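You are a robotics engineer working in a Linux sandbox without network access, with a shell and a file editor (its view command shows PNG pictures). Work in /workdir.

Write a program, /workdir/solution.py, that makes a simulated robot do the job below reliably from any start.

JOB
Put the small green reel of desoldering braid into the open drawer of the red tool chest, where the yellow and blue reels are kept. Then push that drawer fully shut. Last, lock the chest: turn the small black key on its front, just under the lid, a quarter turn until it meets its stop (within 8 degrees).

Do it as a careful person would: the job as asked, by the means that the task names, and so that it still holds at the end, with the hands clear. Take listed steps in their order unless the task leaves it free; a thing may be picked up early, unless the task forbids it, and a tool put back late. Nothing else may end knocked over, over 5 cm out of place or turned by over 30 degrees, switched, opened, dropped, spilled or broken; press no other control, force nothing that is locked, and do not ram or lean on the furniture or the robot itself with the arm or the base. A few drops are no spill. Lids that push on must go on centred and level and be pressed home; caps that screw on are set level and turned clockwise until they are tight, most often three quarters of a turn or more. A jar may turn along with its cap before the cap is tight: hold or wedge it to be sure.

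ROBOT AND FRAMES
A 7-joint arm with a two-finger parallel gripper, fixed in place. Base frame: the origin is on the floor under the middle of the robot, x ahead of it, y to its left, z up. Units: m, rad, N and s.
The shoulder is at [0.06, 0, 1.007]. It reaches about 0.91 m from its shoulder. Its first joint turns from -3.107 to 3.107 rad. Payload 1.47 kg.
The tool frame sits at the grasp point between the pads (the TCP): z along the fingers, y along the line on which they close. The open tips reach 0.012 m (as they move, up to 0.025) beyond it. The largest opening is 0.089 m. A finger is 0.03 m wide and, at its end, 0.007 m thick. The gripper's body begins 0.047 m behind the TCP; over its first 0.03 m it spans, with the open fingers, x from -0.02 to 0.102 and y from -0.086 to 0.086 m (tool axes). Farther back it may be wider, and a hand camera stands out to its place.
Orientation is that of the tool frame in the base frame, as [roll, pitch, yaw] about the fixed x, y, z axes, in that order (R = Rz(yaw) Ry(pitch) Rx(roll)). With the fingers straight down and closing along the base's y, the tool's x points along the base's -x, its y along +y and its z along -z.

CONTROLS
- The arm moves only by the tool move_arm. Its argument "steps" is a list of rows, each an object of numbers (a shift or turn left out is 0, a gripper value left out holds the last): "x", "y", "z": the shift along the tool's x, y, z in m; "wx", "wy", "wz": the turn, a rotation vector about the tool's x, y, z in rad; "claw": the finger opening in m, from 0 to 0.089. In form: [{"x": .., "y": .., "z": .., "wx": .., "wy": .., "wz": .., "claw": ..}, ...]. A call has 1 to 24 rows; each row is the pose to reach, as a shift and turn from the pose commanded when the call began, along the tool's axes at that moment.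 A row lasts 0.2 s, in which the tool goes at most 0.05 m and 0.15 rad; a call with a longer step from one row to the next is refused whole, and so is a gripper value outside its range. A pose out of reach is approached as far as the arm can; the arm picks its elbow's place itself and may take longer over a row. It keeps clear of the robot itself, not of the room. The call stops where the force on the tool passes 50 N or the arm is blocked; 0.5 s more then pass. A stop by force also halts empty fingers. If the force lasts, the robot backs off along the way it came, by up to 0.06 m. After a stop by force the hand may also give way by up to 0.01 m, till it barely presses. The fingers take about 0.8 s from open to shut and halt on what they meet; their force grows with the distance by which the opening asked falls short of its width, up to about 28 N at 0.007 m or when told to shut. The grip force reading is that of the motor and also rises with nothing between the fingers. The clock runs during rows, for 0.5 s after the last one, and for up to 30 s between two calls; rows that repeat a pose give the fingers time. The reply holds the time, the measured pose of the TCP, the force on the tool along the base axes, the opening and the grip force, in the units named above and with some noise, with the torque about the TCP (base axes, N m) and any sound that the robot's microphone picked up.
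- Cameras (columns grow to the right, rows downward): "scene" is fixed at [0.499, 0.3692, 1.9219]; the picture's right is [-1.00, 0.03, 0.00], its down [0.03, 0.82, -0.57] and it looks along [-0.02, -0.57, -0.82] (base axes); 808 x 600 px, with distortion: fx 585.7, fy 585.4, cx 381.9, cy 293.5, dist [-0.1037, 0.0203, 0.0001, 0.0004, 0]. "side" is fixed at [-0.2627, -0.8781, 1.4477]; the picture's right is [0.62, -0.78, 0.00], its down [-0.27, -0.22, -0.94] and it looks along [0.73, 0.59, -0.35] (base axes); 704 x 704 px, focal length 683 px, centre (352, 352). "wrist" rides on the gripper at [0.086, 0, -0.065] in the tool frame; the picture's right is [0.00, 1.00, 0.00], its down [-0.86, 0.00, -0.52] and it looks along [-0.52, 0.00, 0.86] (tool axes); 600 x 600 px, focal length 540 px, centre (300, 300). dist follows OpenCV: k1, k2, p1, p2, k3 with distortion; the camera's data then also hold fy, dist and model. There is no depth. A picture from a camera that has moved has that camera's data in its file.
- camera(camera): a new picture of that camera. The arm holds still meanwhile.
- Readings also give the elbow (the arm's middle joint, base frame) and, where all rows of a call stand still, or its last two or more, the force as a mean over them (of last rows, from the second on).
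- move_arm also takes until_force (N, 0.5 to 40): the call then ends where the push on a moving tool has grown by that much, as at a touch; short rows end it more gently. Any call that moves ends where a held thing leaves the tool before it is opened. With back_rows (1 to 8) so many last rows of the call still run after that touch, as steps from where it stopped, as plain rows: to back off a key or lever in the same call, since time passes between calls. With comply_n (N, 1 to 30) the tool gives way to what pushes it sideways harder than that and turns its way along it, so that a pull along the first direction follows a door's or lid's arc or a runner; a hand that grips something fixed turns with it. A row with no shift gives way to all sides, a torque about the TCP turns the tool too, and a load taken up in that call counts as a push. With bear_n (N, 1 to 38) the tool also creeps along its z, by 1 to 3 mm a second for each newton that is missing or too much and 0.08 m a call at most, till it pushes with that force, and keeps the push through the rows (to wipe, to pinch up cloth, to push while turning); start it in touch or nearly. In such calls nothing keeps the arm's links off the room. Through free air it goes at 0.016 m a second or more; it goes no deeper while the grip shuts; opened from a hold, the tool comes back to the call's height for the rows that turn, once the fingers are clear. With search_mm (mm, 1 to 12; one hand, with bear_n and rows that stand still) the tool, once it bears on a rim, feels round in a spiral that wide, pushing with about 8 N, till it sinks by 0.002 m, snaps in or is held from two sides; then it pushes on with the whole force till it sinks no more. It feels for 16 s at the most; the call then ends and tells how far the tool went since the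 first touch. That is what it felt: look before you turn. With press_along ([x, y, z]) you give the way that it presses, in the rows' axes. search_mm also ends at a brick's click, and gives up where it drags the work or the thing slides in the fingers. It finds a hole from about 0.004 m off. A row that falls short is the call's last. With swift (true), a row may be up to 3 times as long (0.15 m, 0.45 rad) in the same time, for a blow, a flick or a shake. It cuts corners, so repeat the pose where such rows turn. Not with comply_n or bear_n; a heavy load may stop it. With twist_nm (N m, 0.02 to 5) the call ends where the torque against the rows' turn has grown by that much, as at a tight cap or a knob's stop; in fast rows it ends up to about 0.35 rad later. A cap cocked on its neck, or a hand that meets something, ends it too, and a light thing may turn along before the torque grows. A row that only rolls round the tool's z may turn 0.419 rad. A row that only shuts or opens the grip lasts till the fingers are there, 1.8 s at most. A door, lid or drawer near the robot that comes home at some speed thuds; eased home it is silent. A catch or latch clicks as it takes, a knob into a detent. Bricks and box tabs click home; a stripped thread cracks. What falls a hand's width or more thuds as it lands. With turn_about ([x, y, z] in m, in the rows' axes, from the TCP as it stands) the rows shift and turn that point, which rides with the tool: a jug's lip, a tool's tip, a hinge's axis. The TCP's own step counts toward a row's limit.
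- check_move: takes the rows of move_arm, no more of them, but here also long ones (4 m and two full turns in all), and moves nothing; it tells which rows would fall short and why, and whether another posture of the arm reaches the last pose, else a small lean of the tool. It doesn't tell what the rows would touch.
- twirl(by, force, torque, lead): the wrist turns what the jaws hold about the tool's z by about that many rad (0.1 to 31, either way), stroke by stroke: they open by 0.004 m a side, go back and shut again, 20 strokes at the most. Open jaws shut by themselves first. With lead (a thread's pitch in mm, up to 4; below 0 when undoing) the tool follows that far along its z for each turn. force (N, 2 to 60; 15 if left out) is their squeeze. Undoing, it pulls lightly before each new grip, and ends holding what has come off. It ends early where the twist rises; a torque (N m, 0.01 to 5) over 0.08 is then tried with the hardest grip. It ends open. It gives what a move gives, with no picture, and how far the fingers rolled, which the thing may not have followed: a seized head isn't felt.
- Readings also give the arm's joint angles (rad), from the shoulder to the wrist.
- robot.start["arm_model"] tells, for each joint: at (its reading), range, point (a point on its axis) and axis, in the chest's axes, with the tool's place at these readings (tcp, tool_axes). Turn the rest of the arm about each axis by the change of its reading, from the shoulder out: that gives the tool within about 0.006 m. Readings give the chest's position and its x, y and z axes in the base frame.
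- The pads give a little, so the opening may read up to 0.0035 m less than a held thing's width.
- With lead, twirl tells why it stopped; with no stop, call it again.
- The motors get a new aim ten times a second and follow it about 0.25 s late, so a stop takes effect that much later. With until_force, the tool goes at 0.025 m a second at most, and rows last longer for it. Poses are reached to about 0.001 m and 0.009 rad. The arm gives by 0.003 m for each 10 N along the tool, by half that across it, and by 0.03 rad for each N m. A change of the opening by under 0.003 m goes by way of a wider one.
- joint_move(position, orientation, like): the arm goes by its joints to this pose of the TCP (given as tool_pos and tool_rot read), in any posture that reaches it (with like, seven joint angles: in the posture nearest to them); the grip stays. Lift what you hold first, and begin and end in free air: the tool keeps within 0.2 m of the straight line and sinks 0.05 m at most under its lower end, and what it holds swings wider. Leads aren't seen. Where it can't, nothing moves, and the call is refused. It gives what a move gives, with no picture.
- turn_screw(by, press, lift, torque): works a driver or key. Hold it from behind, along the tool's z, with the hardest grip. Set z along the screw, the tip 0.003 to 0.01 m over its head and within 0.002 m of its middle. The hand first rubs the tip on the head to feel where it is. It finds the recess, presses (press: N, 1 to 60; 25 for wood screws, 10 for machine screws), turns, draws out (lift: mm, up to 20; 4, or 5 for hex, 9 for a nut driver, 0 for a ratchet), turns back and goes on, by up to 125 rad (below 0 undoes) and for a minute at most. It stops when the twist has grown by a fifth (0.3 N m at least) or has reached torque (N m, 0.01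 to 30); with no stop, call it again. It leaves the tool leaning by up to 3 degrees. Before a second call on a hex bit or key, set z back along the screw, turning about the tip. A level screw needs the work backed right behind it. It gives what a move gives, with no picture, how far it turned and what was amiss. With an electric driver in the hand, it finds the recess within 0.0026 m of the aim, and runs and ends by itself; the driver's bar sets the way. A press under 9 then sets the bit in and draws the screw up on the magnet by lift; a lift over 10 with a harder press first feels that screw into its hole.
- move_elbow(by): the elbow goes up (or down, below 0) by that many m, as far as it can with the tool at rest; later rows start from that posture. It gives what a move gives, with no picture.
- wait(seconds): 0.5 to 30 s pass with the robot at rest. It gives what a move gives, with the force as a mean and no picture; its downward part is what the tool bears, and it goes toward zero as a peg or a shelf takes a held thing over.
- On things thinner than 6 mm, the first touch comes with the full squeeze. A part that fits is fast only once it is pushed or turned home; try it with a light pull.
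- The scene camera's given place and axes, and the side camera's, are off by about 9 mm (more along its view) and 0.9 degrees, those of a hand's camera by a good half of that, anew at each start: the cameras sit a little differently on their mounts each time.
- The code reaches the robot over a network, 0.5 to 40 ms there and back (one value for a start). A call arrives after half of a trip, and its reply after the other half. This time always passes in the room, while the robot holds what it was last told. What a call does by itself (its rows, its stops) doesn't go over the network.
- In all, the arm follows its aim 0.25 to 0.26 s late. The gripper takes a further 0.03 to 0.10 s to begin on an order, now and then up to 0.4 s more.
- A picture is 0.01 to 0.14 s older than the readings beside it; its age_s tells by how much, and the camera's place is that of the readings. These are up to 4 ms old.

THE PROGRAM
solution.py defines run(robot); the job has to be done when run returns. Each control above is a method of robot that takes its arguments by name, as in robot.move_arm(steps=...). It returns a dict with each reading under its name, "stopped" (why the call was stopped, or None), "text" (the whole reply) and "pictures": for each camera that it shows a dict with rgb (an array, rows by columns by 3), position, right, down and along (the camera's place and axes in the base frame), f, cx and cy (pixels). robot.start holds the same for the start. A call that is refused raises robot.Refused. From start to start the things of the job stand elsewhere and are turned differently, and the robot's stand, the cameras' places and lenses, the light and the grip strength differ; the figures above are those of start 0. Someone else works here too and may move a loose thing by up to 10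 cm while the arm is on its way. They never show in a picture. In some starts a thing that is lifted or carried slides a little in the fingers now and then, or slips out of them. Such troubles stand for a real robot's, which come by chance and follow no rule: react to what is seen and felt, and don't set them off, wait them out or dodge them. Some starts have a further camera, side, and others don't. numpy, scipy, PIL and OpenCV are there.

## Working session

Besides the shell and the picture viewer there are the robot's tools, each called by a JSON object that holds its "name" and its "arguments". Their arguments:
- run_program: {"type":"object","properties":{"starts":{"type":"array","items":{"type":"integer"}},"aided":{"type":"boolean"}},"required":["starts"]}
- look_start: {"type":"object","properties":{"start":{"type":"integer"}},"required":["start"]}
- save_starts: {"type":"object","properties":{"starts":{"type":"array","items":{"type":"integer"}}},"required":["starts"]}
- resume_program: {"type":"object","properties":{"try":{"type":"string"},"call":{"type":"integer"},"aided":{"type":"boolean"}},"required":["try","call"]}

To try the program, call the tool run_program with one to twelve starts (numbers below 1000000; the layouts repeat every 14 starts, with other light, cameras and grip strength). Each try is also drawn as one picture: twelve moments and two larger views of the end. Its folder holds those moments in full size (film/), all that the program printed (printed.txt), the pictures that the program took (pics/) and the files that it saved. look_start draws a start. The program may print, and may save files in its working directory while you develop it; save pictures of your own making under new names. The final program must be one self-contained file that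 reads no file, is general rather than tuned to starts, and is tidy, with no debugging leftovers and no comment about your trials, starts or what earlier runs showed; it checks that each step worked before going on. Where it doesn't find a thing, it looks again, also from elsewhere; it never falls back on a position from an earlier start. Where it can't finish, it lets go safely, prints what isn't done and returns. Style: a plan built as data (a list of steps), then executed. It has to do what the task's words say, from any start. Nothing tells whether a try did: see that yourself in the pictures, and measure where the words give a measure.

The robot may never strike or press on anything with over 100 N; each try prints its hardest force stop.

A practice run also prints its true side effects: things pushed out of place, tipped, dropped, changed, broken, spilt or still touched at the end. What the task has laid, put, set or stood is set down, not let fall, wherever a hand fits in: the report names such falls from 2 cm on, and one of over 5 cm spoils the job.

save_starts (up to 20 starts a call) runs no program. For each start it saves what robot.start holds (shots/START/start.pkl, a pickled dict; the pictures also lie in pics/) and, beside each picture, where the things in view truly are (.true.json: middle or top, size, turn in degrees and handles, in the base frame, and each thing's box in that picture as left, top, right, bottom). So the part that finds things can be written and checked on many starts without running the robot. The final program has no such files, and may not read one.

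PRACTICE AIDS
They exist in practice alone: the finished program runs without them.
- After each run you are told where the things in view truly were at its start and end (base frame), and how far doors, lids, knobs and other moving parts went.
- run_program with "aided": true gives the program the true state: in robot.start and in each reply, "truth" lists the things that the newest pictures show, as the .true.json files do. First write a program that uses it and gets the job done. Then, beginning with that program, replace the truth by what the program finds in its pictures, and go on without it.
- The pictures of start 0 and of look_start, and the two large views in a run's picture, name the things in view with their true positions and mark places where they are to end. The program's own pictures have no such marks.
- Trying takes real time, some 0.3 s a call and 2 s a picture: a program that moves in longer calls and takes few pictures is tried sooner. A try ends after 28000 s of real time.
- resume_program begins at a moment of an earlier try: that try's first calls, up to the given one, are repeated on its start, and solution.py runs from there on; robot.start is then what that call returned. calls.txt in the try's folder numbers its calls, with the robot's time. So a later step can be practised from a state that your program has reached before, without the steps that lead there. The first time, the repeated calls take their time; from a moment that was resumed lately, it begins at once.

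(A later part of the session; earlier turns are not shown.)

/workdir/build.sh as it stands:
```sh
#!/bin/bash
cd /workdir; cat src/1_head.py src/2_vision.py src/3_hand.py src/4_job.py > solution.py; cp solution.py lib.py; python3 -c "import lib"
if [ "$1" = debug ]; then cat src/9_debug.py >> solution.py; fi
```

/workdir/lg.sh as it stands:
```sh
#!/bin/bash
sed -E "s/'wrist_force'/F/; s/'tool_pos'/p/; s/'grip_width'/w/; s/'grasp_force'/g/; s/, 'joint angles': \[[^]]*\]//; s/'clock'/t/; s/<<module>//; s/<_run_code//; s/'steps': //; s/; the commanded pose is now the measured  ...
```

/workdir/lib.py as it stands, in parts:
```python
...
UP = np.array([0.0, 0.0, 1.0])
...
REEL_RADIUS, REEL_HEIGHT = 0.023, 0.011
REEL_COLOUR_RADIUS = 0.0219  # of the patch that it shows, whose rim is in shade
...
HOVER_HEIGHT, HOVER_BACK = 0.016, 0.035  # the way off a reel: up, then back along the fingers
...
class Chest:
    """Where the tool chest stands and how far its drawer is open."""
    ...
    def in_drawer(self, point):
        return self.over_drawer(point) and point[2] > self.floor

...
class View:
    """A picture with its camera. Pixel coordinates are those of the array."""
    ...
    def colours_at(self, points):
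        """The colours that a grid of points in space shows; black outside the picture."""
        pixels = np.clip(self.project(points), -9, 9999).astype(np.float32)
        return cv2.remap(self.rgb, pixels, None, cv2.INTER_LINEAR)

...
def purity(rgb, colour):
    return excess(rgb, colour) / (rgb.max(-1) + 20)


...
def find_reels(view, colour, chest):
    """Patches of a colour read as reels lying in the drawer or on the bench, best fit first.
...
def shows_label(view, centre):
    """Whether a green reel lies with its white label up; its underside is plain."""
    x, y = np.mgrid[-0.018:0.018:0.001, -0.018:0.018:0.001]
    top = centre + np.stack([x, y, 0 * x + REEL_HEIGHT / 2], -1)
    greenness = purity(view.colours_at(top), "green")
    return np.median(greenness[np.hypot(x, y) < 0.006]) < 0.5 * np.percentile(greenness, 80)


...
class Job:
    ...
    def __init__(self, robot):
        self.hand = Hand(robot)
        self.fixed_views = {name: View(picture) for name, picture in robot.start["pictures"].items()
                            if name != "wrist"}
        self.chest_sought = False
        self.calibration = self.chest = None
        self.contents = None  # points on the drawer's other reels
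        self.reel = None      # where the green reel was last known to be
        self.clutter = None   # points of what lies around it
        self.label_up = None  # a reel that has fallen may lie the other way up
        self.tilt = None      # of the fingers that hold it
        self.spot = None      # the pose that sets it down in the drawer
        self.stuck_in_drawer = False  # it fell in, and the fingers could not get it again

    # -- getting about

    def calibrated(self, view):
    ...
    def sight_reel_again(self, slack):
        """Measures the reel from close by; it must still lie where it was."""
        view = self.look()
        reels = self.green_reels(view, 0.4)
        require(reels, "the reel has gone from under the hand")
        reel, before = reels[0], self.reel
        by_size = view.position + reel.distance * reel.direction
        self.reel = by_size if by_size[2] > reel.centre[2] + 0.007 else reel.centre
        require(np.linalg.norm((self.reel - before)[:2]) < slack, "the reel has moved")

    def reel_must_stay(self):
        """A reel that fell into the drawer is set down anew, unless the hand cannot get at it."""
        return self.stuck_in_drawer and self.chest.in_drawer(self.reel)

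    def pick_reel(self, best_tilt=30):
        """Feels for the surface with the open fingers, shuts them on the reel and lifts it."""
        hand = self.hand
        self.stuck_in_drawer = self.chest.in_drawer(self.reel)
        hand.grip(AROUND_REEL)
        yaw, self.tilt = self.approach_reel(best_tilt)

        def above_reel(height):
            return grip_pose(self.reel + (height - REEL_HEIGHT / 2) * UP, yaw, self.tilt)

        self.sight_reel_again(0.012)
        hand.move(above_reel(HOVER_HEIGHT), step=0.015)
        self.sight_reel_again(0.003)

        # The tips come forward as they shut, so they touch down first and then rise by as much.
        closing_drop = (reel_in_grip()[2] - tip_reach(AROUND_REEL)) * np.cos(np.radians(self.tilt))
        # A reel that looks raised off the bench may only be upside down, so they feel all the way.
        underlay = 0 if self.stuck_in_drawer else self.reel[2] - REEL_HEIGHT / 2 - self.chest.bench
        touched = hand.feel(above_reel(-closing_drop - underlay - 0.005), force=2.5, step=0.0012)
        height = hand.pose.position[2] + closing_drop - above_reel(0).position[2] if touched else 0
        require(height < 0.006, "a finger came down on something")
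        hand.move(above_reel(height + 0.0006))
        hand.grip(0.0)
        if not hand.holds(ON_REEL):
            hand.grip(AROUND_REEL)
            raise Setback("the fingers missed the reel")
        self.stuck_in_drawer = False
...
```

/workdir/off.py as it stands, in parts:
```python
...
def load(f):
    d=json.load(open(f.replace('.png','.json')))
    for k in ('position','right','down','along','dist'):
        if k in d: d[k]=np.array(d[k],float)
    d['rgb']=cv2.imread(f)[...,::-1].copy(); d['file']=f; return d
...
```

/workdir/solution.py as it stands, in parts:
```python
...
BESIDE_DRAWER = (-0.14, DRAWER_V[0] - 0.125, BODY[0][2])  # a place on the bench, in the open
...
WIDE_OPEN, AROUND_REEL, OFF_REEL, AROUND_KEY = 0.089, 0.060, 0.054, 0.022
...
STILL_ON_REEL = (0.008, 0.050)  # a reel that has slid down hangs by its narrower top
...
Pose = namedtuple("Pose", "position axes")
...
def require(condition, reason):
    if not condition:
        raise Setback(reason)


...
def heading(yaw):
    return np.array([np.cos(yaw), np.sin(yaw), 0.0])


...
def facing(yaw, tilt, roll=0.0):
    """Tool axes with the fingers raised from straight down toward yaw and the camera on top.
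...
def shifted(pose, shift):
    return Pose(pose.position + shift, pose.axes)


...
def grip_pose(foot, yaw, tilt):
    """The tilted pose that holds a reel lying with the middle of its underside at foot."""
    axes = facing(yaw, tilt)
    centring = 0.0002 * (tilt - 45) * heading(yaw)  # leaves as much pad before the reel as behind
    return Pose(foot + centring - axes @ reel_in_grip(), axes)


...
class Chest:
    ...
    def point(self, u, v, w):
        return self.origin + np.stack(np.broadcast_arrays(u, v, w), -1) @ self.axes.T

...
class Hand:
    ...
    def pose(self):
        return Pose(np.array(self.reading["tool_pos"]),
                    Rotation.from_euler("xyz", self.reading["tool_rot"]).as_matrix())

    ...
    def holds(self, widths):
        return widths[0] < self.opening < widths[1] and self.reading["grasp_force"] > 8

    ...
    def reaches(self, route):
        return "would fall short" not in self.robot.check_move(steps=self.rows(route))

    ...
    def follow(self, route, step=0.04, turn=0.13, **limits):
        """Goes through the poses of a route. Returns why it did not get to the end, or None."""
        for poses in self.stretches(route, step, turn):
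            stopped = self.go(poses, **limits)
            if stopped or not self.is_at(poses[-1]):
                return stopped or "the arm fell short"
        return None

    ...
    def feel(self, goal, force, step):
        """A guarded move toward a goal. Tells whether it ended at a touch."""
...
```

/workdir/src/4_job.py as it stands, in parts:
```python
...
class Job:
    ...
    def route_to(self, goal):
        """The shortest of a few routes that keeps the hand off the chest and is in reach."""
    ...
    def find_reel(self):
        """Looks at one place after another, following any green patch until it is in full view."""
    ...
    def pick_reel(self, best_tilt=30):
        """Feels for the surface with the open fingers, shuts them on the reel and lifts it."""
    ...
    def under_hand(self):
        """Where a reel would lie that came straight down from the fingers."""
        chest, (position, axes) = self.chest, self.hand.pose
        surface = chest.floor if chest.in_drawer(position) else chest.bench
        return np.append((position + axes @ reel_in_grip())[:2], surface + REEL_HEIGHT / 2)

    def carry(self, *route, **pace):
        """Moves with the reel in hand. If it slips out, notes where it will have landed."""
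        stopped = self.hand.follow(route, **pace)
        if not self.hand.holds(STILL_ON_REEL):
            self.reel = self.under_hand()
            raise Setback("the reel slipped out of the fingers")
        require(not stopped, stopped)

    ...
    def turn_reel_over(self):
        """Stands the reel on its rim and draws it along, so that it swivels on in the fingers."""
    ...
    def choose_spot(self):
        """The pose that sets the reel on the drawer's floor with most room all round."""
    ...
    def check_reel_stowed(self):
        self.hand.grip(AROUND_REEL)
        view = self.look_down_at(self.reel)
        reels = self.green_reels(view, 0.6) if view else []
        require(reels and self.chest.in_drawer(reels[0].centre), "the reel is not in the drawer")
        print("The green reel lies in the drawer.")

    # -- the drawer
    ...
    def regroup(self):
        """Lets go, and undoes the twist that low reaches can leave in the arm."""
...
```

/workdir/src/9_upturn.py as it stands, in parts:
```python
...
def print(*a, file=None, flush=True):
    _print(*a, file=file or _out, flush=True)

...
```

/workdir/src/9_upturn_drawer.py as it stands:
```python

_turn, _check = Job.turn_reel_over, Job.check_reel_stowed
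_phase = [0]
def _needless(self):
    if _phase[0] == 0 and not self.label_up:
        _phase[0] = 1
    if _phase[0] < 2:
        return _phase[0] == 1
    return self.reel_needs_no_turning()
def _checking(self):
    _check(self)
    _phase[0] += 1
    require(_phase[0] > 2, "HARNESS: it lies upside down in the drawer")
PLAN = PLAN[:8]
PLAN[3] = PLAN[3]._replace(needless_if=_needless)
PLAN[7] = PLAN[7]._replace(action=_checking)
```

```bash
cd /workdir; for s in 2 5 12; do echo == $s; ./lg.sh runs/038_start$s/log.txt | tail -24 | head -16 | sed -E 's/<_plain_run|<attempt|<turn_reel_over//g' | cut -c1-200; done; ls runs/038_start2/pics runs/038_start5/pics | grep png | tail -24 | tr '\n' ' '
```

```text
== 2
71 camera {'camera': 'wrist'} picture<look<look_down_at<check_reel_stowed 
72 move_arm {1} grip<find_reel {t: 98.7, p: [0.3911, 0.3448, 1.2905], F: [0.2, 0.0, -0.3], w: 0.0884, g: 0.1}
73 check_move {1} reaches<route_to<travel<look_down_at 
74 move_arm {3} go<follow<move<travel {t: 99.8, p: [0.3913, 0.3449, 1.2917], F: [0.6, -0.9, 0.7], w: 0.0884, g: 0.1}
75 camera {'camera': 'wrist'} picture<look<look_down_at<find_reel 
76 move_arm {1} grip<pick_reel {t: 100.9, p: [0.3924, 0.3445, 1.2916], F: [0.5, 0.2, -0.7], w: 0.0597, g: 0.0}
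77 check_move {3} reaches<approach_reel<pick_reel 
78 check_move {1} reaches<route_to<travel<approach_reel 
79 move_arm {5} go<follow<move<travel {t: 102.5, p: [0.4389, 0.3356, 1.1854], F: [0.2, -0.5, -0.5], w: 0.0597, g: 0.2}
80 camera {'camera': 'wrist'} picture<look<sight_reel_again<pick_reel 
81 move_arm {4} go<follow<move<pick_reel {t: 103.8, p: [0.4527, 0.3485, 1.172], F: [0.7, -0.6, 0.0], w: 0.0597, g: 0.1}
82 camera {'camera': 'wrist'} picture<look<sight_reel_again<pick_reel 
83 move_arm {23, 'until_force': 2.5} go<feel<pick_reel {t: 109.0, p: [0.4564, 0.3484, 1.1476], F: [0.7, 0.3, 0.0], w: 0.0597, g: 0.1}
84 move_arm {3} go<follow<move<pick_reel {t: 110.1, p: [0.4551, 0.3493, 1.1552], F: [0.3, 0.7, 0.1], w: 0.0597, g: 0.1}
85 move_arm {1} grip<pick_reel {t: 111.4, p: [0.4551, 0.3493, 1.1552], F: [0.0, -0.1, 0.2], w: 0.0, g: 22.4}
86 move_arm {1} grip<pick_reel {t: 112.7, p: [0.4551, 0.3493, 1.1552], F: [0.1, 0.6, 0.3], w: 0.06, g: 0.1}
== 5
71 camera {'camera': 'wrist'} picture<look<look_down_at<check_reel_stowed 
72 move_arm {1} grip<find_reel {t: 97.6, p: [0.4499, -0.4261, 1.2894], F: [-0.3, 0.5, -0.2], w: 0.0881, g: 0.1}
73 check_move {1} reaches<route_to<travel<look_down_at 
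74 move_arm {3} go<follow<move<travel {t: 98.8, p: [0.4515, -0.4258, 1.291], F: [0.2, 0.5, 0.0], w: 0.0881, g: 0.1}
75 camera {'camera': 'wrist'} picture<look<look_down_at<find_reel 
76 move_arm {1} grip<pick_reel {t: 99.9, p: [0.4514, -0.4258, 1.291], F: [0.1, 0.5, -0.8], w: 0.0598, g: 0.1}
77 check_move {3} reaches<approach_reel<pick_reel 
78 check_move {1} reaches<route_to<travel<approach_reel 
79 move_arm {5} go<follow<move<travel {t: 101.5, p: [0.442, -0.4736, 1.1866], F: [0.0, 0.3, 0.5], w: 0.0598, g: 0.1}
80 camera {'camera': 'wrist'} picture<look<sight_reel_again<pick_reel 
81 move_arm {4} go<follow<move<pick_reel {t: 102.8, p: [0.4561, -0.4932, 1.1686], F: [-0.2, 0.1, 0.0], w: 0.0598, g: 0.1}
82 camera {'camera': 'wrist'} picture<look<sight_reel_again<pick_reel 
83 move_arm {22, 'until_force': 2.5} go<feel<pick_reel {t: 107.8, p: [0.4567, -0.4933, 1.1439], F: [-0.1, 0.4, -0.3], w: 0.0598, g: 0.1}
84 move_arm {3} go<follow<move<pick_reel {t: 108.9, p: [0.4578, -0.4932, 1.1521], F: [-0.7, 0.8, -1.0], w: 0.0598, g: 0.0}
85 move_arm {1} grip<pick_reel {t: 110.4, p: [0.4573, -0.4933, 1.1534], F: [-0.8, -1.2, 2.6], w: 0.0001, g: 21.8}
86 move_arm {1} grip<pick_reel {t: 111.7, p: [0.458, -0.4932, 1.152], F: [0.3, 0.0, 0.4], w: 0.0603, g: 0.1}
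== 12
107 camera {'camera': 'wrist'} picture<look<look_down_at<check_reel_stowed 
108 move_arm {1} grip<find_reel {t: 141.0, p: [0.3911, 0.2716, 1.2918], F: [0.7, -0.1, 0.1], w: 0.0885, g: 0.1}
109 check_move {1} reaches<route_to<travel<look_down_at 
110 move_arm {3} go<follow<move<travel {t: 142.2, p: [0.3917, 0.2739, 1.2911], F: [0.2, 0.2, 0.8], w: 0.0885, g: 0.0}
111 camera {'camera': 'wrist'} picture<look<look_down_at<find_reel 
112 move_arm {1} grip<pick_reel {t: 143.4, p: [0.3917, 0.2739, 1.2911], F: [-0.9, -0.1, 0.2], w: 0.0597, g: 0.1}
113 check_move {3} reaches<approach_reel<pick_reel 
114 check_move {1} reaches<route_to<travel<approach_reel 
115 move_arm {5} go<follow<move<travel {t: 144.9, p: [0.4393, 0.2683, 1.1857], F: [-0.8, -0.1, -0.4], w: 0.0597, g: 0.1}
116 camera {'camera': 'wrist'} picture<look<sight_reel_again<pick_reel 
117 move_arm {4} go<follow<move<pick_reel {t: 146.3, p: [0.4568, 0.2796, 1.1715], F: [-0.1, -0.4, 0.2], w: 0.0597, g: 0.0}
118 camera {'camera': 'wrist'} picture<look<sight_reel_again<pick_reel 
119 move_arm {23, 'until_force': 2.5} go<feel<pick_reel {t: 151.5, p: [0.4586, 0.2783, 1.1462], F: [-0.1, -0.1, 0.3], w: 0.0597, g: 0.0}
120 move_arm {3} go<follow<move<pick_reel {t: 152.6, p: [0.4586, 0.2802, 1.153], F: [-0.7, 0.2, 0.2], w: 0.0597, g: 0.1}
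121 move_arm {1} grip<pick_reel {t: 154.0, p: [0.4582, 0.2803, 1.1533], F: [0.1, -0.8, 0.8], w: 0.0, g: 22.6}
122 move_arm {1} grip<pick_reel {t: 155.3, p: [0.4582, 0.2802, 1.1534], F: [-1.5, 0.2, 0.1], w: 0.0598, g: 0.2}
098_wrist.png 108_wrist.png 112_wrist.png 000_scene.png 000_side.png 000_wrist.png 005_wrist.png 008_wrist.png 011_wrist.png 015_wrist.png 018_wrist.png 023_wrist.png 028_wrist.png 030_wrist.png 051_wrist.png 055_wrist.png 060_wrist.png 063_wrist.png 085_wrist.png 089_wrist.png 094_wrist.png 097_wrist.png 106_wrist.png 111_wrist.png 
```

```bash
cd /workdir; cat > t_upsize.py <<'EOF'
import glob, json, re, sys, numpy as np
from PIL import Image
from lib import *
out={True:[],False:[]}
for run in sorted(glob.glob('runs/03[678]_start*')):
    for f in sorted(glob.glob(run+'/pics/*wrist.json')):
        d=json.load(open(f))
        z=d['position'][2]
        if abs(d['along'][2])<0.8: continue
        if z<1.1: surf=0.9
        elif 1.2<z<1.33 and '038' in run: surf=1.114
        else: continue
        d['rgb']=np.array(Image.open(f[:-5]+'.png').convert('RGB'))
        v=View(d)
        chest=Chest([5,5,surf+0.331],0,0.0)
        rs=[r for r in find_reels(v,'green',chest) if r.misfit<0.4]
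        if not rs: continue
        r=rs[0]; up=bool(shows_label(v,r.centre))
        by=v.position+r.distance*r.direction
        fixed=v.position+r.distance*REEL_RADIUS/REEL_COLOUR_RADIUS*r.direction-REEL_HEIGHT/2*UP
        out[up].append((1000*(by[2]-r.centre[2]),1000*(fixed[2]-r.centre[2]),r.misfit,z-surf,surf))
for up in out:
    a=np.array(out[up])
    for surf in (0.9,1.114):
        b=a[a[:,4]==surf]
        if len(b): print('label up' if up else 'label down',surf,len(b),'raw',np.percentile(b[:,0],[0,10,50,90,100]).round(1),'corrected',np.percentile(b[:,1],[0,10,50,90,100]).round(1),'misfit',b[:,2].max().round(2))
EOF
python3 t_upsize.py
```

```text
label up 0.9 115 raw [-12.6  -9.   -0.2   3.1   4.3] corrected [-25.8 -22.1 -13.5  -9.5  -8.3] misfit 0.11
label down 0.9 89 raw [ 1.5  1.9  9.8 13.5 14.4] corrected [-11.8 -11.3  -3.2   1.    1.5] misfit 0.15
label down 1.114 7 raw [ 4.3  5.1 12.5 15.  15.7] corrected [-8.8 -8.4 -0.8  2.2  2.4] misfit 0.12
```

```bash
cd /workdir; python3 - <<'EOF'
p='src/4_job.py'; s=open(p).read()
def rep(a,b):
    global s
    assert s.count(a)==1,(a,s.count(a))
    s=s.replace(a,b)
rep('''        self.stuck_in_drawer = False  # it fell in, and the fingers could not get it again
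''','''        self.tries_in_drawer = 0  # at getting hold of it again, after it fell in
''')
rep('''        by_size = view.position + reel.distance * reel.direction
''','''        # An upturned reel shows its wider underside, which then lies above its middle.
        gain, lift = (1, 0) if self.label_up else (REEL_RADIUS / REEL_COLOUR_RADIUS, REEL_HEIGHT / 2)
        by_size = view.position + gain * reel.distance * reel.direction - lift * UP
''')
s=s.replace('''        gain, lift = (1, 0) if self.label_up else (REEL_RADIUS / REEL_COLOUR_RADIUS, REEL_HEIGHT / 2)
        by_size = view.position + gain * reel.distance * reel.direction - lift * UP
''','''        radius, lift = (REEL_COLOUR_RADIUS, 0) if self.label_up else (REEL_RADIUS, REEL_HEIGHT / 2)
        distance = reel.distance * radius / REEL_COLOUR_RADIUS
        by_size = view.position + distance * reel.direction - lift * UP
''')
rep('''        return self.stuck_in_drawer and self.chest.in_drawer(self.reel)
''','''        return self.tries_in_drawer >= 3 and self.chest.in_drawer(self.reel)
''')
rep('''        hand = self.hand
        self.stuck_in_drawer = self.chest.in_drawer(self.reel)
''','''        hand, in_drawer = self.hand, self.chest.in_drawer(self.reel)
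        self.tries_in_drawer += in_drawer
''')
rep('''        # A reel that looks raised off the bench may only be upside down, so they feel all the way.
        underlay = 0 if self.stuck_in_drawer else self.reel[2] - REEL_HEIGHT / 2 - self.chest.bench
''','''        # On the bench they feel all the way down; in the drawer, another reel may lie beneath.
        underlay = 0 if in_drawer else self.reel[2] - REEL_HEIGHT / 2 - self.chest.bench
''')
rep('''        self.stuck_in_drawer = False
        lifted = above_reel(HOVER_HEIGHT)
        if self.chest.in_drawer(self.reel):
''','''        self.tries_in_drawer = 0
        lifted = above_reel(HOVER_HEIGHT)
        if in_drawer:
''')
open(p,'w').write(s)
EOF
grep -n stuck_in src/*.py; ./build.sh debug && cat src/9_upturn_drawer.py >> solution.py; awk 'length>100' lib.py
```

```text
(no output)
```

{"name": "run_program", "arguments": {"starts": [7,2,5,12,0]}}

```text
start 7: the program ran to its end; ended at 198 s after 141 calls; force stops 0; side effects: none; picture: runs/039_start7/film.png
truly, at the start (base frame, m): desoldering braid middle [0.512, -0.417, 0.905], turned -130.0 degrees; inside of the tool chest braid drawer top [0.751, 0.097, 1.114], turned -90.0 degrees; tool chest braid drawer middle [0.722, 0.097, 1.122], slid to 0.15 (shut 0.0, open 0.212); tool chest lock key middle [0.743, 0.047, 1.231], turned to 0.0 degrees (shut 0.0, open 90.0); desoldering braid middle [0.701, 0.179, 1.119], turned -96.0 degrees; desoldering braid middle [0.704, 0.097, 1.119], turned -80.0 degrees
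truly, at the end (base frame, m): desoldering braid middle [0.673, 0.022, 1.119], turned -119.0 degrees; inside of the tool chest braid drawer top [0.751, 0.097, 1.114], turned -90.0 degrees; tool chest braid drawer middle [0.722, 0.097, 1.122], slid to 0.15 (shut 0.0, open 0.212); tool chest lock key middle [0.743, 0.047, 1.231], turned to 0.0 degrees (shut 0.0, open 90.0); desoldering braid middle [0.704, 0.097, 1.119], turned -80.0 degrees; desoldering braid middle [0.701, 0.179, 1.119], turned -96.0 degrees; desoldering braid middle [0.799, 0.1, 1.119], turned -84.0 degrees; tool chest tweezers drawer middle [0.872, 0.097, 1.171], slid to 0.0 (shut 0.0, open 0.212); tool chest lid middle [0.904, -0.043, 1.29], turned to -0.0 degrees (shut 0.0, open 95.0); tool chest drivers drawer middle [0.869, -0.043, 1.067], slid to 0.0 (shut 0.0, open 0.212); tool chest flux drawer middle [0.872, -0.184, 1.171], slid to 0.0 (shut 0.0, open 0.212); tool chest stubs drawer middle [0.872, -0.184, 1.122], slid to 0.0 (shut 0.0, open 0.212); tool chest boards drawer middle [0.869, -0.043, 1.006], slid to 0.0 (shut 0.0, open 0.212); flux pen middle [0.584, 0.229, 0.908], turned -10.0 degrees; tool chest spools drawer middle [0.868, -0.043, 0.941], slid to 0.0 (shut 0.0, open 0.212)
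truly, parts that move: tool chest braid drawer slides from 0 (shut) to 212 (open) mm: 150 at the start, 150 to 150 on the way, 150 at the end; tool chest lock key turns from 0 (shut) to 90 (open) degrees: 0 at the start, 0 to 0 on the way, 0 at the end; tool chest tweezers drawer slides from 0 (shut) to 212 (open) mm: 0 at the start, 0 to 0 on the way, 0 at the end; tool chest lid turns from 0 (shut) to 95 (open) degrees: -0 at the start, -0 to -0 on the way, -0 at the end; tool chest drivers drawer slides from 0 (shut) to 212 (open) mm: 0 at the start, 0 to 0 on the way, 0 at the end; tool chest flux drawer slides from 0 (shut) to 212 (open) mm: 0 at the start, 0 to 0 on the way, 0 at the end; tool chest boards drawer slides from 0 (shut) to 212 (open) mm: 0 at the start, 0 to 0 on the way, 0 at the end; tool chest stubs drawer slides from 0 (shut) to 212 (open) mm: 0 at the start, 0 to 0 on the way, 0 at the end
The chest's lock is at [0.76  0.047 1.231] m; its drawer is open by 0.150 m.
The green reel lies at [ 0.512 -0.417  0.905] m, label up.
The green reel lies at [ 0.609 -0.177  0.905] m, label down.
Could not turn the reel label up: the reel still lies label down.
The green reel lies at [ 0.609 -0.176  0.905] m, label down.
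The green reel lies in the drawer.
Could not see that the reel lies in the drawer: HARNESS: it lies upside down in the drawer.
The green reel lies at [0.675 0.02  1.119] m, label down.
Could not turn the reel label up: the fingers hold it too steeply for a quarter turn.
The green reel lies at [ 0.62  -0.16   0.905] m, label down.
The green reel lies at [ 0.607 -0.177  0.905] m, label up.
The green reel lies in the drawer.
Done: the reel is in the drawer, the drawer is shut and the chest is locked.

start 2: the program ran to its end; ended at 208 s after 157 calls; force stops 0; side effects: none; picture: runs/039_start2/film.png
truly, at the start (base frame, m): desoldering braid middle [0.677, 0.025, 0.905], turned -27.0 degrees; inside of the tool chest braid drawer top [0.462, 0.458, 1.114], turned -45.0 degrees; tool chest braid drawer middle [0.441, 0.438, 1.122], slid to 0.15 (shut 0.0, open 0.212); tool chest lock key middle [0.492, 0.417, 1.231], turned to 0.0 degrees (shut 0.0, open 90.0); desoldering braid middle [0.429, 0.425, 1.119], turned -35.0 degrees
truly, at the end (base frame, m): desoldering braid middle [0.46, 0.351, 1.119], turned -30.0 degrees; inside of the tool chest braid drawer top [0.462, 0.458, 1.114], turned -45.0 degrees; tool chest braid drawer middle [0.441, 0.438, 1.122], slid to 0.1499 (shut 0.0, open 0.212); tool chest lock key middle [0.492, 0.417, 1.231], turned to 0.0 degrees (shut 0.0, open 90.0); desoldering braid middle [0.429, 0.425, 1.119], turned -35.0 degrees; desoldering braid middle [0.368, 0.481, 1.119], turned -51.0 degrees; desoldering braid middle [0.494, 0.495, 1.119], turned -39.0 degrees; desoldering braid middle [0.434, 0.554, 1.119], turned -46.0 degrees; tool chest tweezers drawer middle [0.547, 0.544, 1.171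], slid to 0.0 (shut 0.0, open 0.212); tool chest lid middle [0.669, 0.468, 1.29], turned to -0.0 degrees (shut 0.0, open 95.0); flux pen middle [0.705, 0.301, 1.171], turned -40.0 degrees; tool chest drivers drawer middle [0.645, 0.443, 1.067], slid to 0.0 (shut 0.0, open 0.212); tool chest flux drawer middle [0.746, 0.346, 1.171], slid to 0.0 (shut 0.0, open 0.212); tool chest stubs drawer middle [0.746, 0.346, 1.122], slid to 0.0 (shut 0.0, open 0.212); tool chest boards drawer middle [0.645, 0.443, 1.006], slid to 0.0 (shut 0.0, open 0.212); flux pen middle [0.251, 0.434, 0.908], turned 35.0 degrees
truly, parts that move: tool chest braid drawer slides from 0 (shut) to 212 (open) mm: 150 at the start, 149.9 to 150 on the way, 149.9 at the end; tool chest lock key turns from 0 (shut) to 90 (open) degrees: 0 at the start, 0 to 0 on the way, 0 at the end; tool chest tweezers drawer slides from 0 (shut) to 212 (open) mm: 0 at the start, 0 to 0 on the way, 0 at the end; tool chest lid turns from 0 (shut) to 95 (open) degrees: -0 at the start, -0 to -0 on the way, -0 at the end; tool chest drivers drawer slides from 0 (shut) to 212 (open) mm: 0 at the start, 0 to 0 on the way, 0 at the end; tool chest flux drawer slides from 0 (shut) to 212 (open) mm: 0 at the start, 0 to 0 on the way, 0 at the end; tool chest stubs drawer slides from 0 (shut) to 212 (open) mm: 0 at the start, 0 to 0 on the way, 0 at the end; tool chest boards drawer slides from 0 (shut) to 212 (open) mm: 0 at the start, 0 to 0 on the way, 0 at the end
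The chest's lock is at [0.504 0.431 1.231] m; its drawer is open by 0.152 m.
The green reel lies at [0.676 0.026 0.906] m, label up.
The green reel lies at [0.551 0.164 0.906] m, label down.
Could not turn the reel label up: the reel still lies label down.
The green reel lies at [0.551 0.165 0.906] m, label down.
The green reel lies in the drawer.
Could not see that the reel lies in the drawer: HARNESS: it lies upside down in the drawer.
The green reel lies at [0.463 0.352 1.12 ] m, label down.
Could not turn the reel label up: the fingers hold it too steeply for a quarter turn.
The green reel lies at [0.552 0.187 0.906] m, label down.
The green reel lies at [0.552 0.16  0.906] m, label up.
Could not pick up the reel: the reel has gone from under the hand.
The green reel lies at [0.49  0.137 0.906] m, label up.
The green reel lies in the drawer.
Done: the reel is in the drawer, the drawer is shut and the chest is locked.

start 5: the program ran to its end; ended at 191 s after 140 calls; force stops 0; side effects: none; picture: runs/039_start5/film.png
truly, at the start (base frame, m): desoldering braid middle [0.089, -0.809, 0.905], turned -156.0 degrees; inside of the tool chest braid drawer top [0.564, -0.497, 1.114], turned -135.0 degrees; tool chest braid drawer middle [0.544, -0.477, 1.122], slid to 0.15 (shut 0.0, open 0.212); tool chest lock key middle [0.523, -0.527, 1.231], turned to 0.0 degrees (shut 0.0, open 90.0)
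truly, at the end (base frame, m): desoldering braid middle [0.457, -0.495, 1.119], turned -139.0 degrees; inside of the tool chest braid drawer top [0.565, -0.497, 1.114], turned -135.0 degrees; tool chest braid drawer middle [0.544, -0.477, 1.122], slid to 0.1496 (shut 0.0, open 0.212); tool chest lock key middle [0.523, -0.527, 1.231], turned to 0.0 degrees (shut 0.0, open 90.0); desoldering braid middle [0.532, -0.465, 1.119], turned -125.0 degrees; desoldering braid middle [0.587, -0.404, 1.119], turned -141.0 degrees; desoldering braid middle [0.601, -0.529, 1.119], turned -129.0 degrees; tool chest tweezers drawer middle [0.65, -0.583, 1.171], slid to 0.0 (shut 0.0, open 0.212); tool chest lid middle [0.574, -0.705, 1.29], turned to -0.0 degrees (shut 0.0, open 95.0); tool chest drivers drawer middle [0.549, -0.68, 1.067], slid to 0.0 (shut 0.0, open 0.212); tool chest flux drawer middle [0.452, -0.782, 1.171], slid to 0.0 (shut 0.0, open 0.212); tool chest boards drawer middle [0.549, -0.68, 1.006], slid to 0.0 (shut 0.0, open 0.212); tool chest stubs drawer middle [0.452, -0.782, 1.122], slid to 0.0 (shut 0.0, open 0.212); flux pen middle [0.54, -0.286, 0.908], turned -55.0 degrees; tool chest spools drawer middle [0.548, -0.68, 0.941], slid to 0.0 (shut 0.0, open 0.212)
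truly, parts that move: tool chest braid drawer slides from 0 (shut) to 212 (open) mm: 150 at the start, 149.6 to 150 on the way, 149.6 at the end; tool chest lock key turns from 0 (shut) to 90 (open) degrees: 0 at the start, 0 to 0 on the way, 0 at the end; tool chest lid turns from 0 (shut) to 95 (open) degrees: -0 at the start, -0 to -0 on the way, -0 at the end; tool chest tweezers drawer slides from 0 (shut) to 212 (open) mm: 0 at the start, 0 to 0 on the way, 0 at the end; tool chest drivers drawer slides from 0 (shut) to 212 (open) mm: 0 at the start, 0 to 0 on the way, 0 at the end; tool chest flux drawer slides from 0 (shut) to 212 (open) mm: 0 at the start, 0 to 0 on the way, 0 at the end; tool chest stubs drawer slides from 0 (shut) to 212 (open) mm: 0 at the start, 0 to 0 on the way, 0 at the end; tool chest boards drawer slides from 0 (shut) to 212 (open) mm: 0 at the start, 0 to 0 on the way, 0 at the end
The chest's lock is at [ 0.536 -0.538  1.231] m; its drawer is open by 0.151 m.
The green reel lies at [ 0.089 -0.808  0.905] m, label up.
The green reel lies at [ 0.28  -0.586  0.905] m, label down.
Could not turn the reel label up: the reel still lies label down.
The green reel lies at [ 0.28  -0.586  0.905] m, label down.
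The green reel lies in the drawer.
Could not see that the reel lies in the drawer: HARNESS: it lies upside down in the drawer.
The green reel lies at [ 0.459 -0.496  1.119] m, label down.
Could not turn the reel label up: the fingers hold it too steeply for a quarter turn.
The green reel lies at [ 0.295 -0.585  0.905] m, label down.
The green reel lies at [ 0.264 -0.59   0.905] m, label up.
The green reel lies in the drawer.
Done: the reel is in the drawer, the drawer is shut and the chest is locked.

start 12: the program ran to its end; ended at 296 s after 213 calls; force stops 0; side effects: none; picture: runs/039_start12/film.png
truly, at the start (base frame, m): desoldering braid middle [0.733, -0.245, 0.905], turned -55.0 degrees; inside of the tool chest braid drawer top [0.462, 0.388, 1.114], turned -45.0 degrees; tool chest braid drawer middle [0.441, 0.367, 1.122], slid to 0.15 (shut 0.0, open 0.212); tool chest lock key middle [0.492, 0.347, 1.231], turned to 0.0 degrees (shut 0.0, open 90.0); desoldering braid middle [0.429, 0.355, 1.119], turned -35.0 degrees; desoldering braid middle [0.368, 0.41, 1.119], turned -51.0 degrees
truly, at the end (base frame, m): desoldering braid middle [0.461, 0.28, 1.119], turned -51.0 degrees; inside of the tool chest braid drawer top [0.462, 0.388, 1.114], turned -45.0 degrees; tool chest braid drawer middle [0.442, 0.368, 1.122], slid to 0.1497 (shut 0.0, open 0.212); tool chest lock key middle [0.492, 0.347, 1.231], turned to 0.0 degrees (shut 0.0, open 90.0); desoldering braid middle [0.429, 0.355, 1.119], turned -35.0 degrees; desoldering braid middle [0.368, 0.41, 1.119], turned -51.0 degrees; desoldering braid middle [0.494, 0.424, 1.119], turned -39.0 degrees; desoldering braid middle [0.434, 0.484, 1.119],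 turned -46.0 degrees; tool chest tweezers drawer middle [0.547, 0.474, 1.171], slid to 0.0 (shut 0.0, open 0.212); tweezers middle [0.567, 0.488, 1.168], turned -41.0 degrees; tool chest lid middle [0.669, 0.397, 1.29], turned to -0.0 degrees (shut 0.0, open 95.0); tool chest drivers drawer middle [0.645, 0.372, 1.067], slid to 0.0 (shut 0.0, open 0.212); precision screwdriver middle [0.669, 0.393, 1.065], turned -46.0 degrees; flux pen middle [0.744, 0.273, 1.171], turned -43.0 degrees; tool chest flux drawer middle [0.746, 0.275, 1.171], slid to 0.0 (shut 0.0, open 0.212); cable stub middle [0.722, 0.337, 1.117], turned -43.0 degrees
truly, parts that move: tool chest braid drawer slides from 0 (shut) to 212 (open) mm: 150 at the start, 149.7 to 150 on the way, 149.7 at the end; tool chest lock key turns from 0 (shut) to 90 (open) degrees: 0 at the start, 0 to 0 on the way, 0 at the end; tool chest tweezers drawer slides from 0 (shut) to 212 (open) mm: 0 at the start, 0 to 0 on the way, 0 at the end; tool chest lid turns from 0 (shut) to 95 (open) degrees: -0 at the start, -0 to -0 on the way, -0 at the end; tool chest drivers drawer slides from 0 (shut) to 212 (open) mm: 0 at the start, 0 to 0 on the way, 0 at the end; tool chest flux drawer slides from 0 (shut) to 212 (open) mm: 0 at the start, 0 to 0 on the way, 0 at the end; tool chest stubs drawer slides from 0 (shut) to 212 (open) mm: 0 at the start, 0 to 0 on the way, 0 at the end; tool chest spools drawer slides from 0 (shut) to 212 (open) mm: 0 at the start, 0 to 0 on the way, 0 at the end
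The chest's lock is at [0.504 0.359 1.232] m; its drawer is open by 0.151 m.
The green reel lies at [ 0.733 -0.244  0.906] m, label up.
Could not turn the reel label up: the reel has moved.
The green reel lies at [ 0.795 -0.295  0.906] m, label up.
Could not turn the reel label up: the reel slipped out of the fingers.
The green reel lies at [0.534 0.105 0.906] m, label up.
Could not turn the reel label up: the reel slipped out of the fingers.
The green reel lies at [0.528 0.135 0.906] m, label up.
Could not turn the reel label up: the reel slipped out of the fingers.
The green reel lies at [0.497 0.12  0.906] m, label up.
The green reel lies at [0.555 0.096 0.906] m, label down.
Could not turn the reel label up: the reel still lies label down.
The green reel lies at [0.555 0.097 0.906] m, label down.
The green reel lies in the drawer.
Could not see that the reel lies in the drawer: HARNESS: it lies upside down in the drawer.
The green reel lies at [0.462 0.28  1.12 ] m, label down.
Could not turn the reel label up: the fingers hold it too steeply for a quarter turn.
The green reel lies at [0.549 0.114 0.906] m, label down.
The green reel lies at [0.553 0.089 0.906] m, label up.
The green reel lies in the drawer.
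Done: the reel is in the drawer, the drawer is shut and the chest is locked.

start 0: the program ran to its end; ended at 222 s after 158 calls; force stops 0; side effects: none; picture: runs/039_start0/film.png
truly, at the start (base frame, m): desoldering braid middle [0.393, -0.708, 0.905], turned -6.0 degrees; inside of the tool chest braid drawer top [0.651, 0.047, 1.114], turned -90.0 degrees; tool chest braid drawer middle [0.622, 0.047, 1.122], slid to 0.15 (shut 0.0, open 0.212); tool chest lock key middle [0.643, -0.003, 1.231], turned to 0.0 degrees (shut 0.0, open 90.0); desoldering braid middle [0.6, 0.13, 1.119], turned -96.0 degrees; desoldering braid middle [0.604, 0.047, 1.119], turned -80.0 degrees
truly, at the end (base frame, m): desoldering braid middle [0.576, -0.027, 1.119], turned -36.0 degrees; inside of the tool chest braid drawer top [0.651, 0.047, 1.114], turned -90.0 degrees; tool chest braid drawer middle [0.622, 0.047, 1.122], slid to 0.15 (shut 0.0, open 0.212); tool chest lock key middle [0.643, -0.003, 1.231], turned to 0.0 degrees (shut 0.0, open 90.0); desoldering braid middle [0.604, 0.047, 1.119], turned -80.0 degrees; desoldering braid middle [0.601, 0.13, 1.119], turned -96.0 degrees; desoldering braid middle [0.699, 0.051, 1.119], turned -84.0 degrees; desoldering braid middle [0.699, 0.135, 1.119], turned -91.0 degrees; tool chest tweezers drawer middle [0.772, 0.047, 1.171], slid to 0.0 (shut 0.0, open 0.212); tweezers middle [0.796, 0.044, 1.168], turned -86.0 degrees; tool chest lid middle [0.804, -0.093, 1.29], turned to -0.0 degrees (shut 0.0, open 95.0); tool chest drivers drawer middle [0.769, -0.093, 1.067], slid to 0.0 (shut 0.0, open 0.212); flux pen middle [0.769, -0.234, 1.171], turned -88.0 degrees; tool chest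 flux drawer middle [0.772, -0.234, 1.171], slid to 0.0 (shut 0.0, open 0.212); tool chest boards drawer middle [0.769, -0.093, 1.006], slid to 0.0 (shut 0.0, open 0.212); tool chest stubs drawer middle [0.772, -0.234, 1.122], slid to 0.0 (shut 0.0, open 0.212)
truly, parts that move: tool chest braid drawer slides from 0 (shut) to 212 (open) mm: 150 at the start, 150 to 150 on the way, 150 at the end; tool chest lock key turns from 0 (shut) to 90 (open) degrees: 0 at the start, 0 to 0 on the way, 0 at the end; tool chest lid turns from 0 (shut) to 95 (open) degrees: -0 at the start, -0 to -0 on the way, -0 at the end; tool chest tweezers drawer slides from 0 (shut) to 212 (open) mm: 0 at the start, 0 to 0 on the way, 0 at the end; tool chest flux drawer slides from 0 (shut) to 212 (open) mm: 0 at the start, 0 to 0 on the way, 0 at the end; tool chest drivers drawer slides from 0 (shut) to 212 (open) mm: 0 at the start, 0 to 0 on the way, 0 at the end; tool chest stubs drawer slides from 0 (shut) to 212 (open) mm: 0 at the start, 0 to 0 on the way, 0 at the end; tool chest boards drawer slides from 0 (shut) to 212 (open) mm: 0 at the start, 0 to 0 on the way, 0 at the end
The chest's lock is at [ 0.66  -0.002  1.232] m; its drawer is open by 0.151 m.
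The green reel lies at [ 0.394 -0.707  0.906] m, label up.
The green reel lies at [ 0.501 -0.224  0.906] m, label down.
Could not turn the reel label up: the reel still lies label down.
The green reel lies at [ 0.501 -0.224  0.906] m, label down.
The green reel lies in the drawer.
Could not see that the reel lies in the drawer: HARNESS: it lies upside down in the drawer.
The green reel lies at [ 0.577 -0.027  1.12 ] m, label down.
Could not turn the reel label up: the fingers hold it too steeply for a quarter turn.
The green reel lies at [ 0.519 -0.207  0.906] m, label down.
The green reel lies at [ 0.506 -0.224  0.906] m, label up.
Could not pick up the reel: the reel has moved.
The green reel lies at [ 0.524 -0.308  0.906] m, label up.
The green reel lies in the drawer.
Done: the reel is in the drawer, the drawer is shut and the chest is locked.
```

```bash
cd /workdir; cat > t_label2.py <<'EOF'
import glob, json, numpy as np
from PIL import Image
from lib import *
rows=[]
for run in sorted(glob.glob('runs/0[1-3]*_start*')):
    for f in sorted(glob.glob(run+'/pics/*wrist.json')):
        d=json.load(open(f))
        if not (1.36<d['position'][2]<1.42 and d['along'][2]<-0.9): continue
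        d['rgb']=np.array(Image.open(f[:-5]+'.png').convert('RGB'))
        v=View(d)
        rs=[r for r in find_reels(v,'green',Chest([5,5,1.114+0.331],0,0.0)) if r.misfit<0.6 and abs(np.log(r.distance/np.linalg.norm(r.centre-v.position)))<0.25]
        if not rs: continue
        c=rs[0].centre
        x, y = np.mgrid[-0.018:0.018:0.001, -0.018:0.018:0.001]
        g=purity(v.colours_at(c+np.stack([x,y,0*x+REEL_HEIGHT/2],-1)),'green')
        rows.append((np.median(g[np.hypot(x,y)<0.006])/np.percentile(g,80),f))
rows.sort()
r=np.array([x[0] for x in rows]); print(len(r), 'label-up max', r[r<0.5].max().round(2), (r<0.5).sum())
print([(round(float(a),2),b[5:-11]) for a,b in rows if a>0.2])
EOF
python3 t_label2.py; sed -n '/def reel_needs_no_turning/,/def choose_spot/p' src/4_job.py; sed -n '/the plan$/,$p' src/4_job.py
```

```text
131 label-up max 0.08 102
[(0.94, '038_start2/pics/086'), (0.94, '039_start2/pics/084'), (0.94, '038_start2/pics/090'), (0.95, '039_start0/pics/090'), (0.95, '038_start2/pics/112'), (0.96, '038_start7/pics/087'), (0.96, '038_start12/pics/128'), (0.96, '039_start12/pics/170'), (0.96, '038_start12/pics/133'), (0.96, '039_start0/pics/094'), (0.96, '038_start12/pics/149'), (0.96, '038_start2/pics/108'), (0.96, '030_start11906/pics/139'), (0.96, '038_start12/pics/154'), (0.96, '039_start2/pics/088'), (0.97, '039_start12/pics/166'), (0.97, '039_start7/pics/085'), (0.97, '039_start7/pics/089'), (0.97, '032_start11906/pics/161'), (0.97, '038_start7/pics/091'), (0.97, '039_start5/pics/087'), (0.97, '039_start5/pics/083'), (0.97, '038_start5/pics/085'), (0.97, '032_start11906/pics/164'), (0.98, '038_start5/pics/089'), (0.98, '038_start5/pics/106'), (0.98, '038_start7/pics/104'), (0.98, '038_start5/pics/111'), (0.99, '038_start7/pics/109')]
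    def reel_needs_no_turning(self):
        return self.label_up or self.reel_must_stay()

    def turn_reel_over(self):
        """Stands the reel on its rim and draws it along, so that it swivels on in the fingers."""
        hand, chest = self.hand, self.chest
        self.pick_reel(best_tilt=60)
        require(self.tilt > 50, "the fingers hold it too steeply for a quarter turn")
        grip = grip_pose(-REEL_HEIGHT / 2 * UP, 0.0, self.tilt)
        middle = grip.axes.T @ -grip.position

        def holding(height, swing, tilt):
            axes = facing(chest.yaw + np.radians(swing), tilt)
            return Pose(chest.point(*BESIDE_DRAWER) + height * UP - axes @ middle, axes)

        route = self.route_to(holding(0.04, 0, 25))
        swing_round = [holding(0.04, -70, 0), holding(0.04, -135, -30)]
        require(route and hand.reaches(route + swing_round), "the arm has no room to turn it")
        self.carry(*route, *swing_round)
        self.reel = self.under_hand()
        touched = hand.feel(holding(REEL_RADIUS - 0.008, -135, -30), force=2.5, step=0.0012)
        require(touched and hand.holds(STILL_ON_REEL), "the reel did not come to stand on its rim")
        onward = 0.016 * heading(chest.yaw + np.radians(-135)) - 0.003 * UP
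        hand.follow([shifted(hand.pose, onward)], step=0.001,
                    bear_n=14, press_along=(hand.pose.axes.T @ -UP).tolist())
        hand.grip(AROUND_REEL)
        self.regroup()
        self.find_reel()
        require(self.label_up, "the reel still lies label down")

    def choose_spot(self):
# ---------------------------------------------------------------- the plan

# After a setback the plan goes on from the step's again_from, until the step has had its tries.
# Then it ends, unless the later steps can do without that one.
Step = namedtuple("Step", "name action again_from tries needless_if vital", defaults=[None, True])

PLAN = [
    Step("find the tool chest", Job.find_chest, Job.find_chest, 3),
    Step("measure the chest", Job.measure_chest, Job.find_chest, 3),
    Step("find the green reel", Job.find_reel, Job.find_reel, 3),
    Step("turn the reel label up", Job.turn_reel_over, Job.find_reel, 10, Job.reel_needs_no_turning,
         vital=False),
    Step("pick up the reel", Job.pick_reel, Job.find_reel, 10, Job.reel_must_stay),
    Step("carry the reel to the drawer", Job.carry_reel, Job.find_reel, 8, Job.reel_must_stay),
    Step("set the reel down there", Job.set_reel_down, Job.find_reel, 5, Job.reel_must_stay),
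    Step("see that the reel lies in the drawer", Job.check_reel_stowed, Job.find_reel, 4),
    Step("push the drawer shut", Job.shut_drawer, Job.shut_drawer, 3),
    Step("take hold of the key", Job.take_key, Job.take_key, 3),
    Step("turn the key to its stop", Job.turn_key, Job.shut_drawer, 3),
    Step("let go of the key", Job.release_key, Job.take_key, 3),
    Step("stand clear", Job.stand_clear, Job.stand_clear, 2),
]


def attempt(name, action, job):
    """Tells whether an action worked, and prints why not."""
    try:
        action(job)
    except (Setback, job.hand.robot.Refused) as setback:
        print(f"Could not {name}: {setback}.")
        return False
    return True


def run(robot):
    job, setbacks, index = Job(robot), Counter(), 0
    while index < len(PLAN):
        step = PLAN[index]
        skipped = setbacks[step] == step.tries or (step.needless_if and step.needless_if(job))
        if skipped or attempt(step.name, step.action, job):
            index += 1
            continue
        attempt("get the hand clear", Job.regroup, job)
        setbacks[step] += 1
        if setbacks[step] == step.tries and step.vital:
            print("Not done:", "; ".join(left.name for left in PLAN[index:]))
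            return
        index = [earlier.action for earlier in PLAN].index(step.again_from)
    print("Done: the reel is in the drawer, the drawer is shut and the chest is locked.")
    if not job.label_up:
        print("Not done: the reel lies upside down.")
```

```bash
cd /workdir; python3 - <<'EOF'
p='src/4_job.py'; s=open(p).read()
def rep(a,b):
    global s
    assert s.count(a)==1,(a,s.count(a))
    s=s.replace(a,b)
a=s.index("    def turn_reel_over(self):"); b=s.index("    def choose_spot(self):")
s=s[:a]+'''    def turn_reel_over(self):
        """Stands the reel on its rim and draws it along, so that it swivels on in the fingers."""
        hand, chest = self.hand, self.chest
        self.pick_reel(best_tilt=60)
        require(self.tilt > 50, "the fingers hold it too steeply for a quarter turn")
        grip = grip_pose(-REEL_HEIGHT / 2 * UP, 0.0, self.tilt)
        middle = grip.axes.T @ -grip.position  # of the reel, in the tool frame
        away = chest.yaw - np.radians(135)     # from the chest and from its drawer

        def holding(height, yaw, tilt):
            axes = facing(yaw, tilt)
            return Pose(chest.point(*BESIDE_DRAWER) + height * UP - axes @ middle, axes)

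        route = self.route_to(holding(0.04, chest.yaw, 25))
        swing = [holding(0.04, (chest.yaw + away) / 2, 0), holding(0.04, away, -30)]
        require(route and hand.reaches(route + swing), "the arm has no room to turn it")
        self.carry(*route, *swing)
        self.reel = self.under_hand()
        touched = hand.feel(holding(REEL_RADIUS - 0.008, away, -30), force=2.5, step=0.0012)
        require(touched and hand.holds(STILL_ON_REEL), "the reel did not come to stand on its rim")
        hand.follow([shifted(hand.pose, 0.016 * heading(away) - 0.003 * UP)], step=0.001,
                    bear_n=14, press_along=(hand.pose.axes.T @ -UP).tolist())
        hand.grip(AROUND_REEL)
        self.regroup()
        self.find_reel()
        require(self.label_up, "the reel still lies label down")

'''+s[b:]
rep('''"the reel is not in the drawer")
''','''"the reel is not in the drawer")
        require(shows_label(view, reels[0].centre) or not self.label_up, "the reel has tipped over")
''')
open(p,'w').write(s)
EOF
./build.sh; awk 'length>100' solution.py; python3 -m pyflakes solution.py 2>/dev/null; grep -nE "open\(|HARNESS|debug|truth" solution.py; wc -l solution.py; md5sum solution.py; cp solution.py final_candidate_3.py
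```

```text
1189 solution.py
0b70222fe7af0f7ad67e7f17767528e9  solution.py
```

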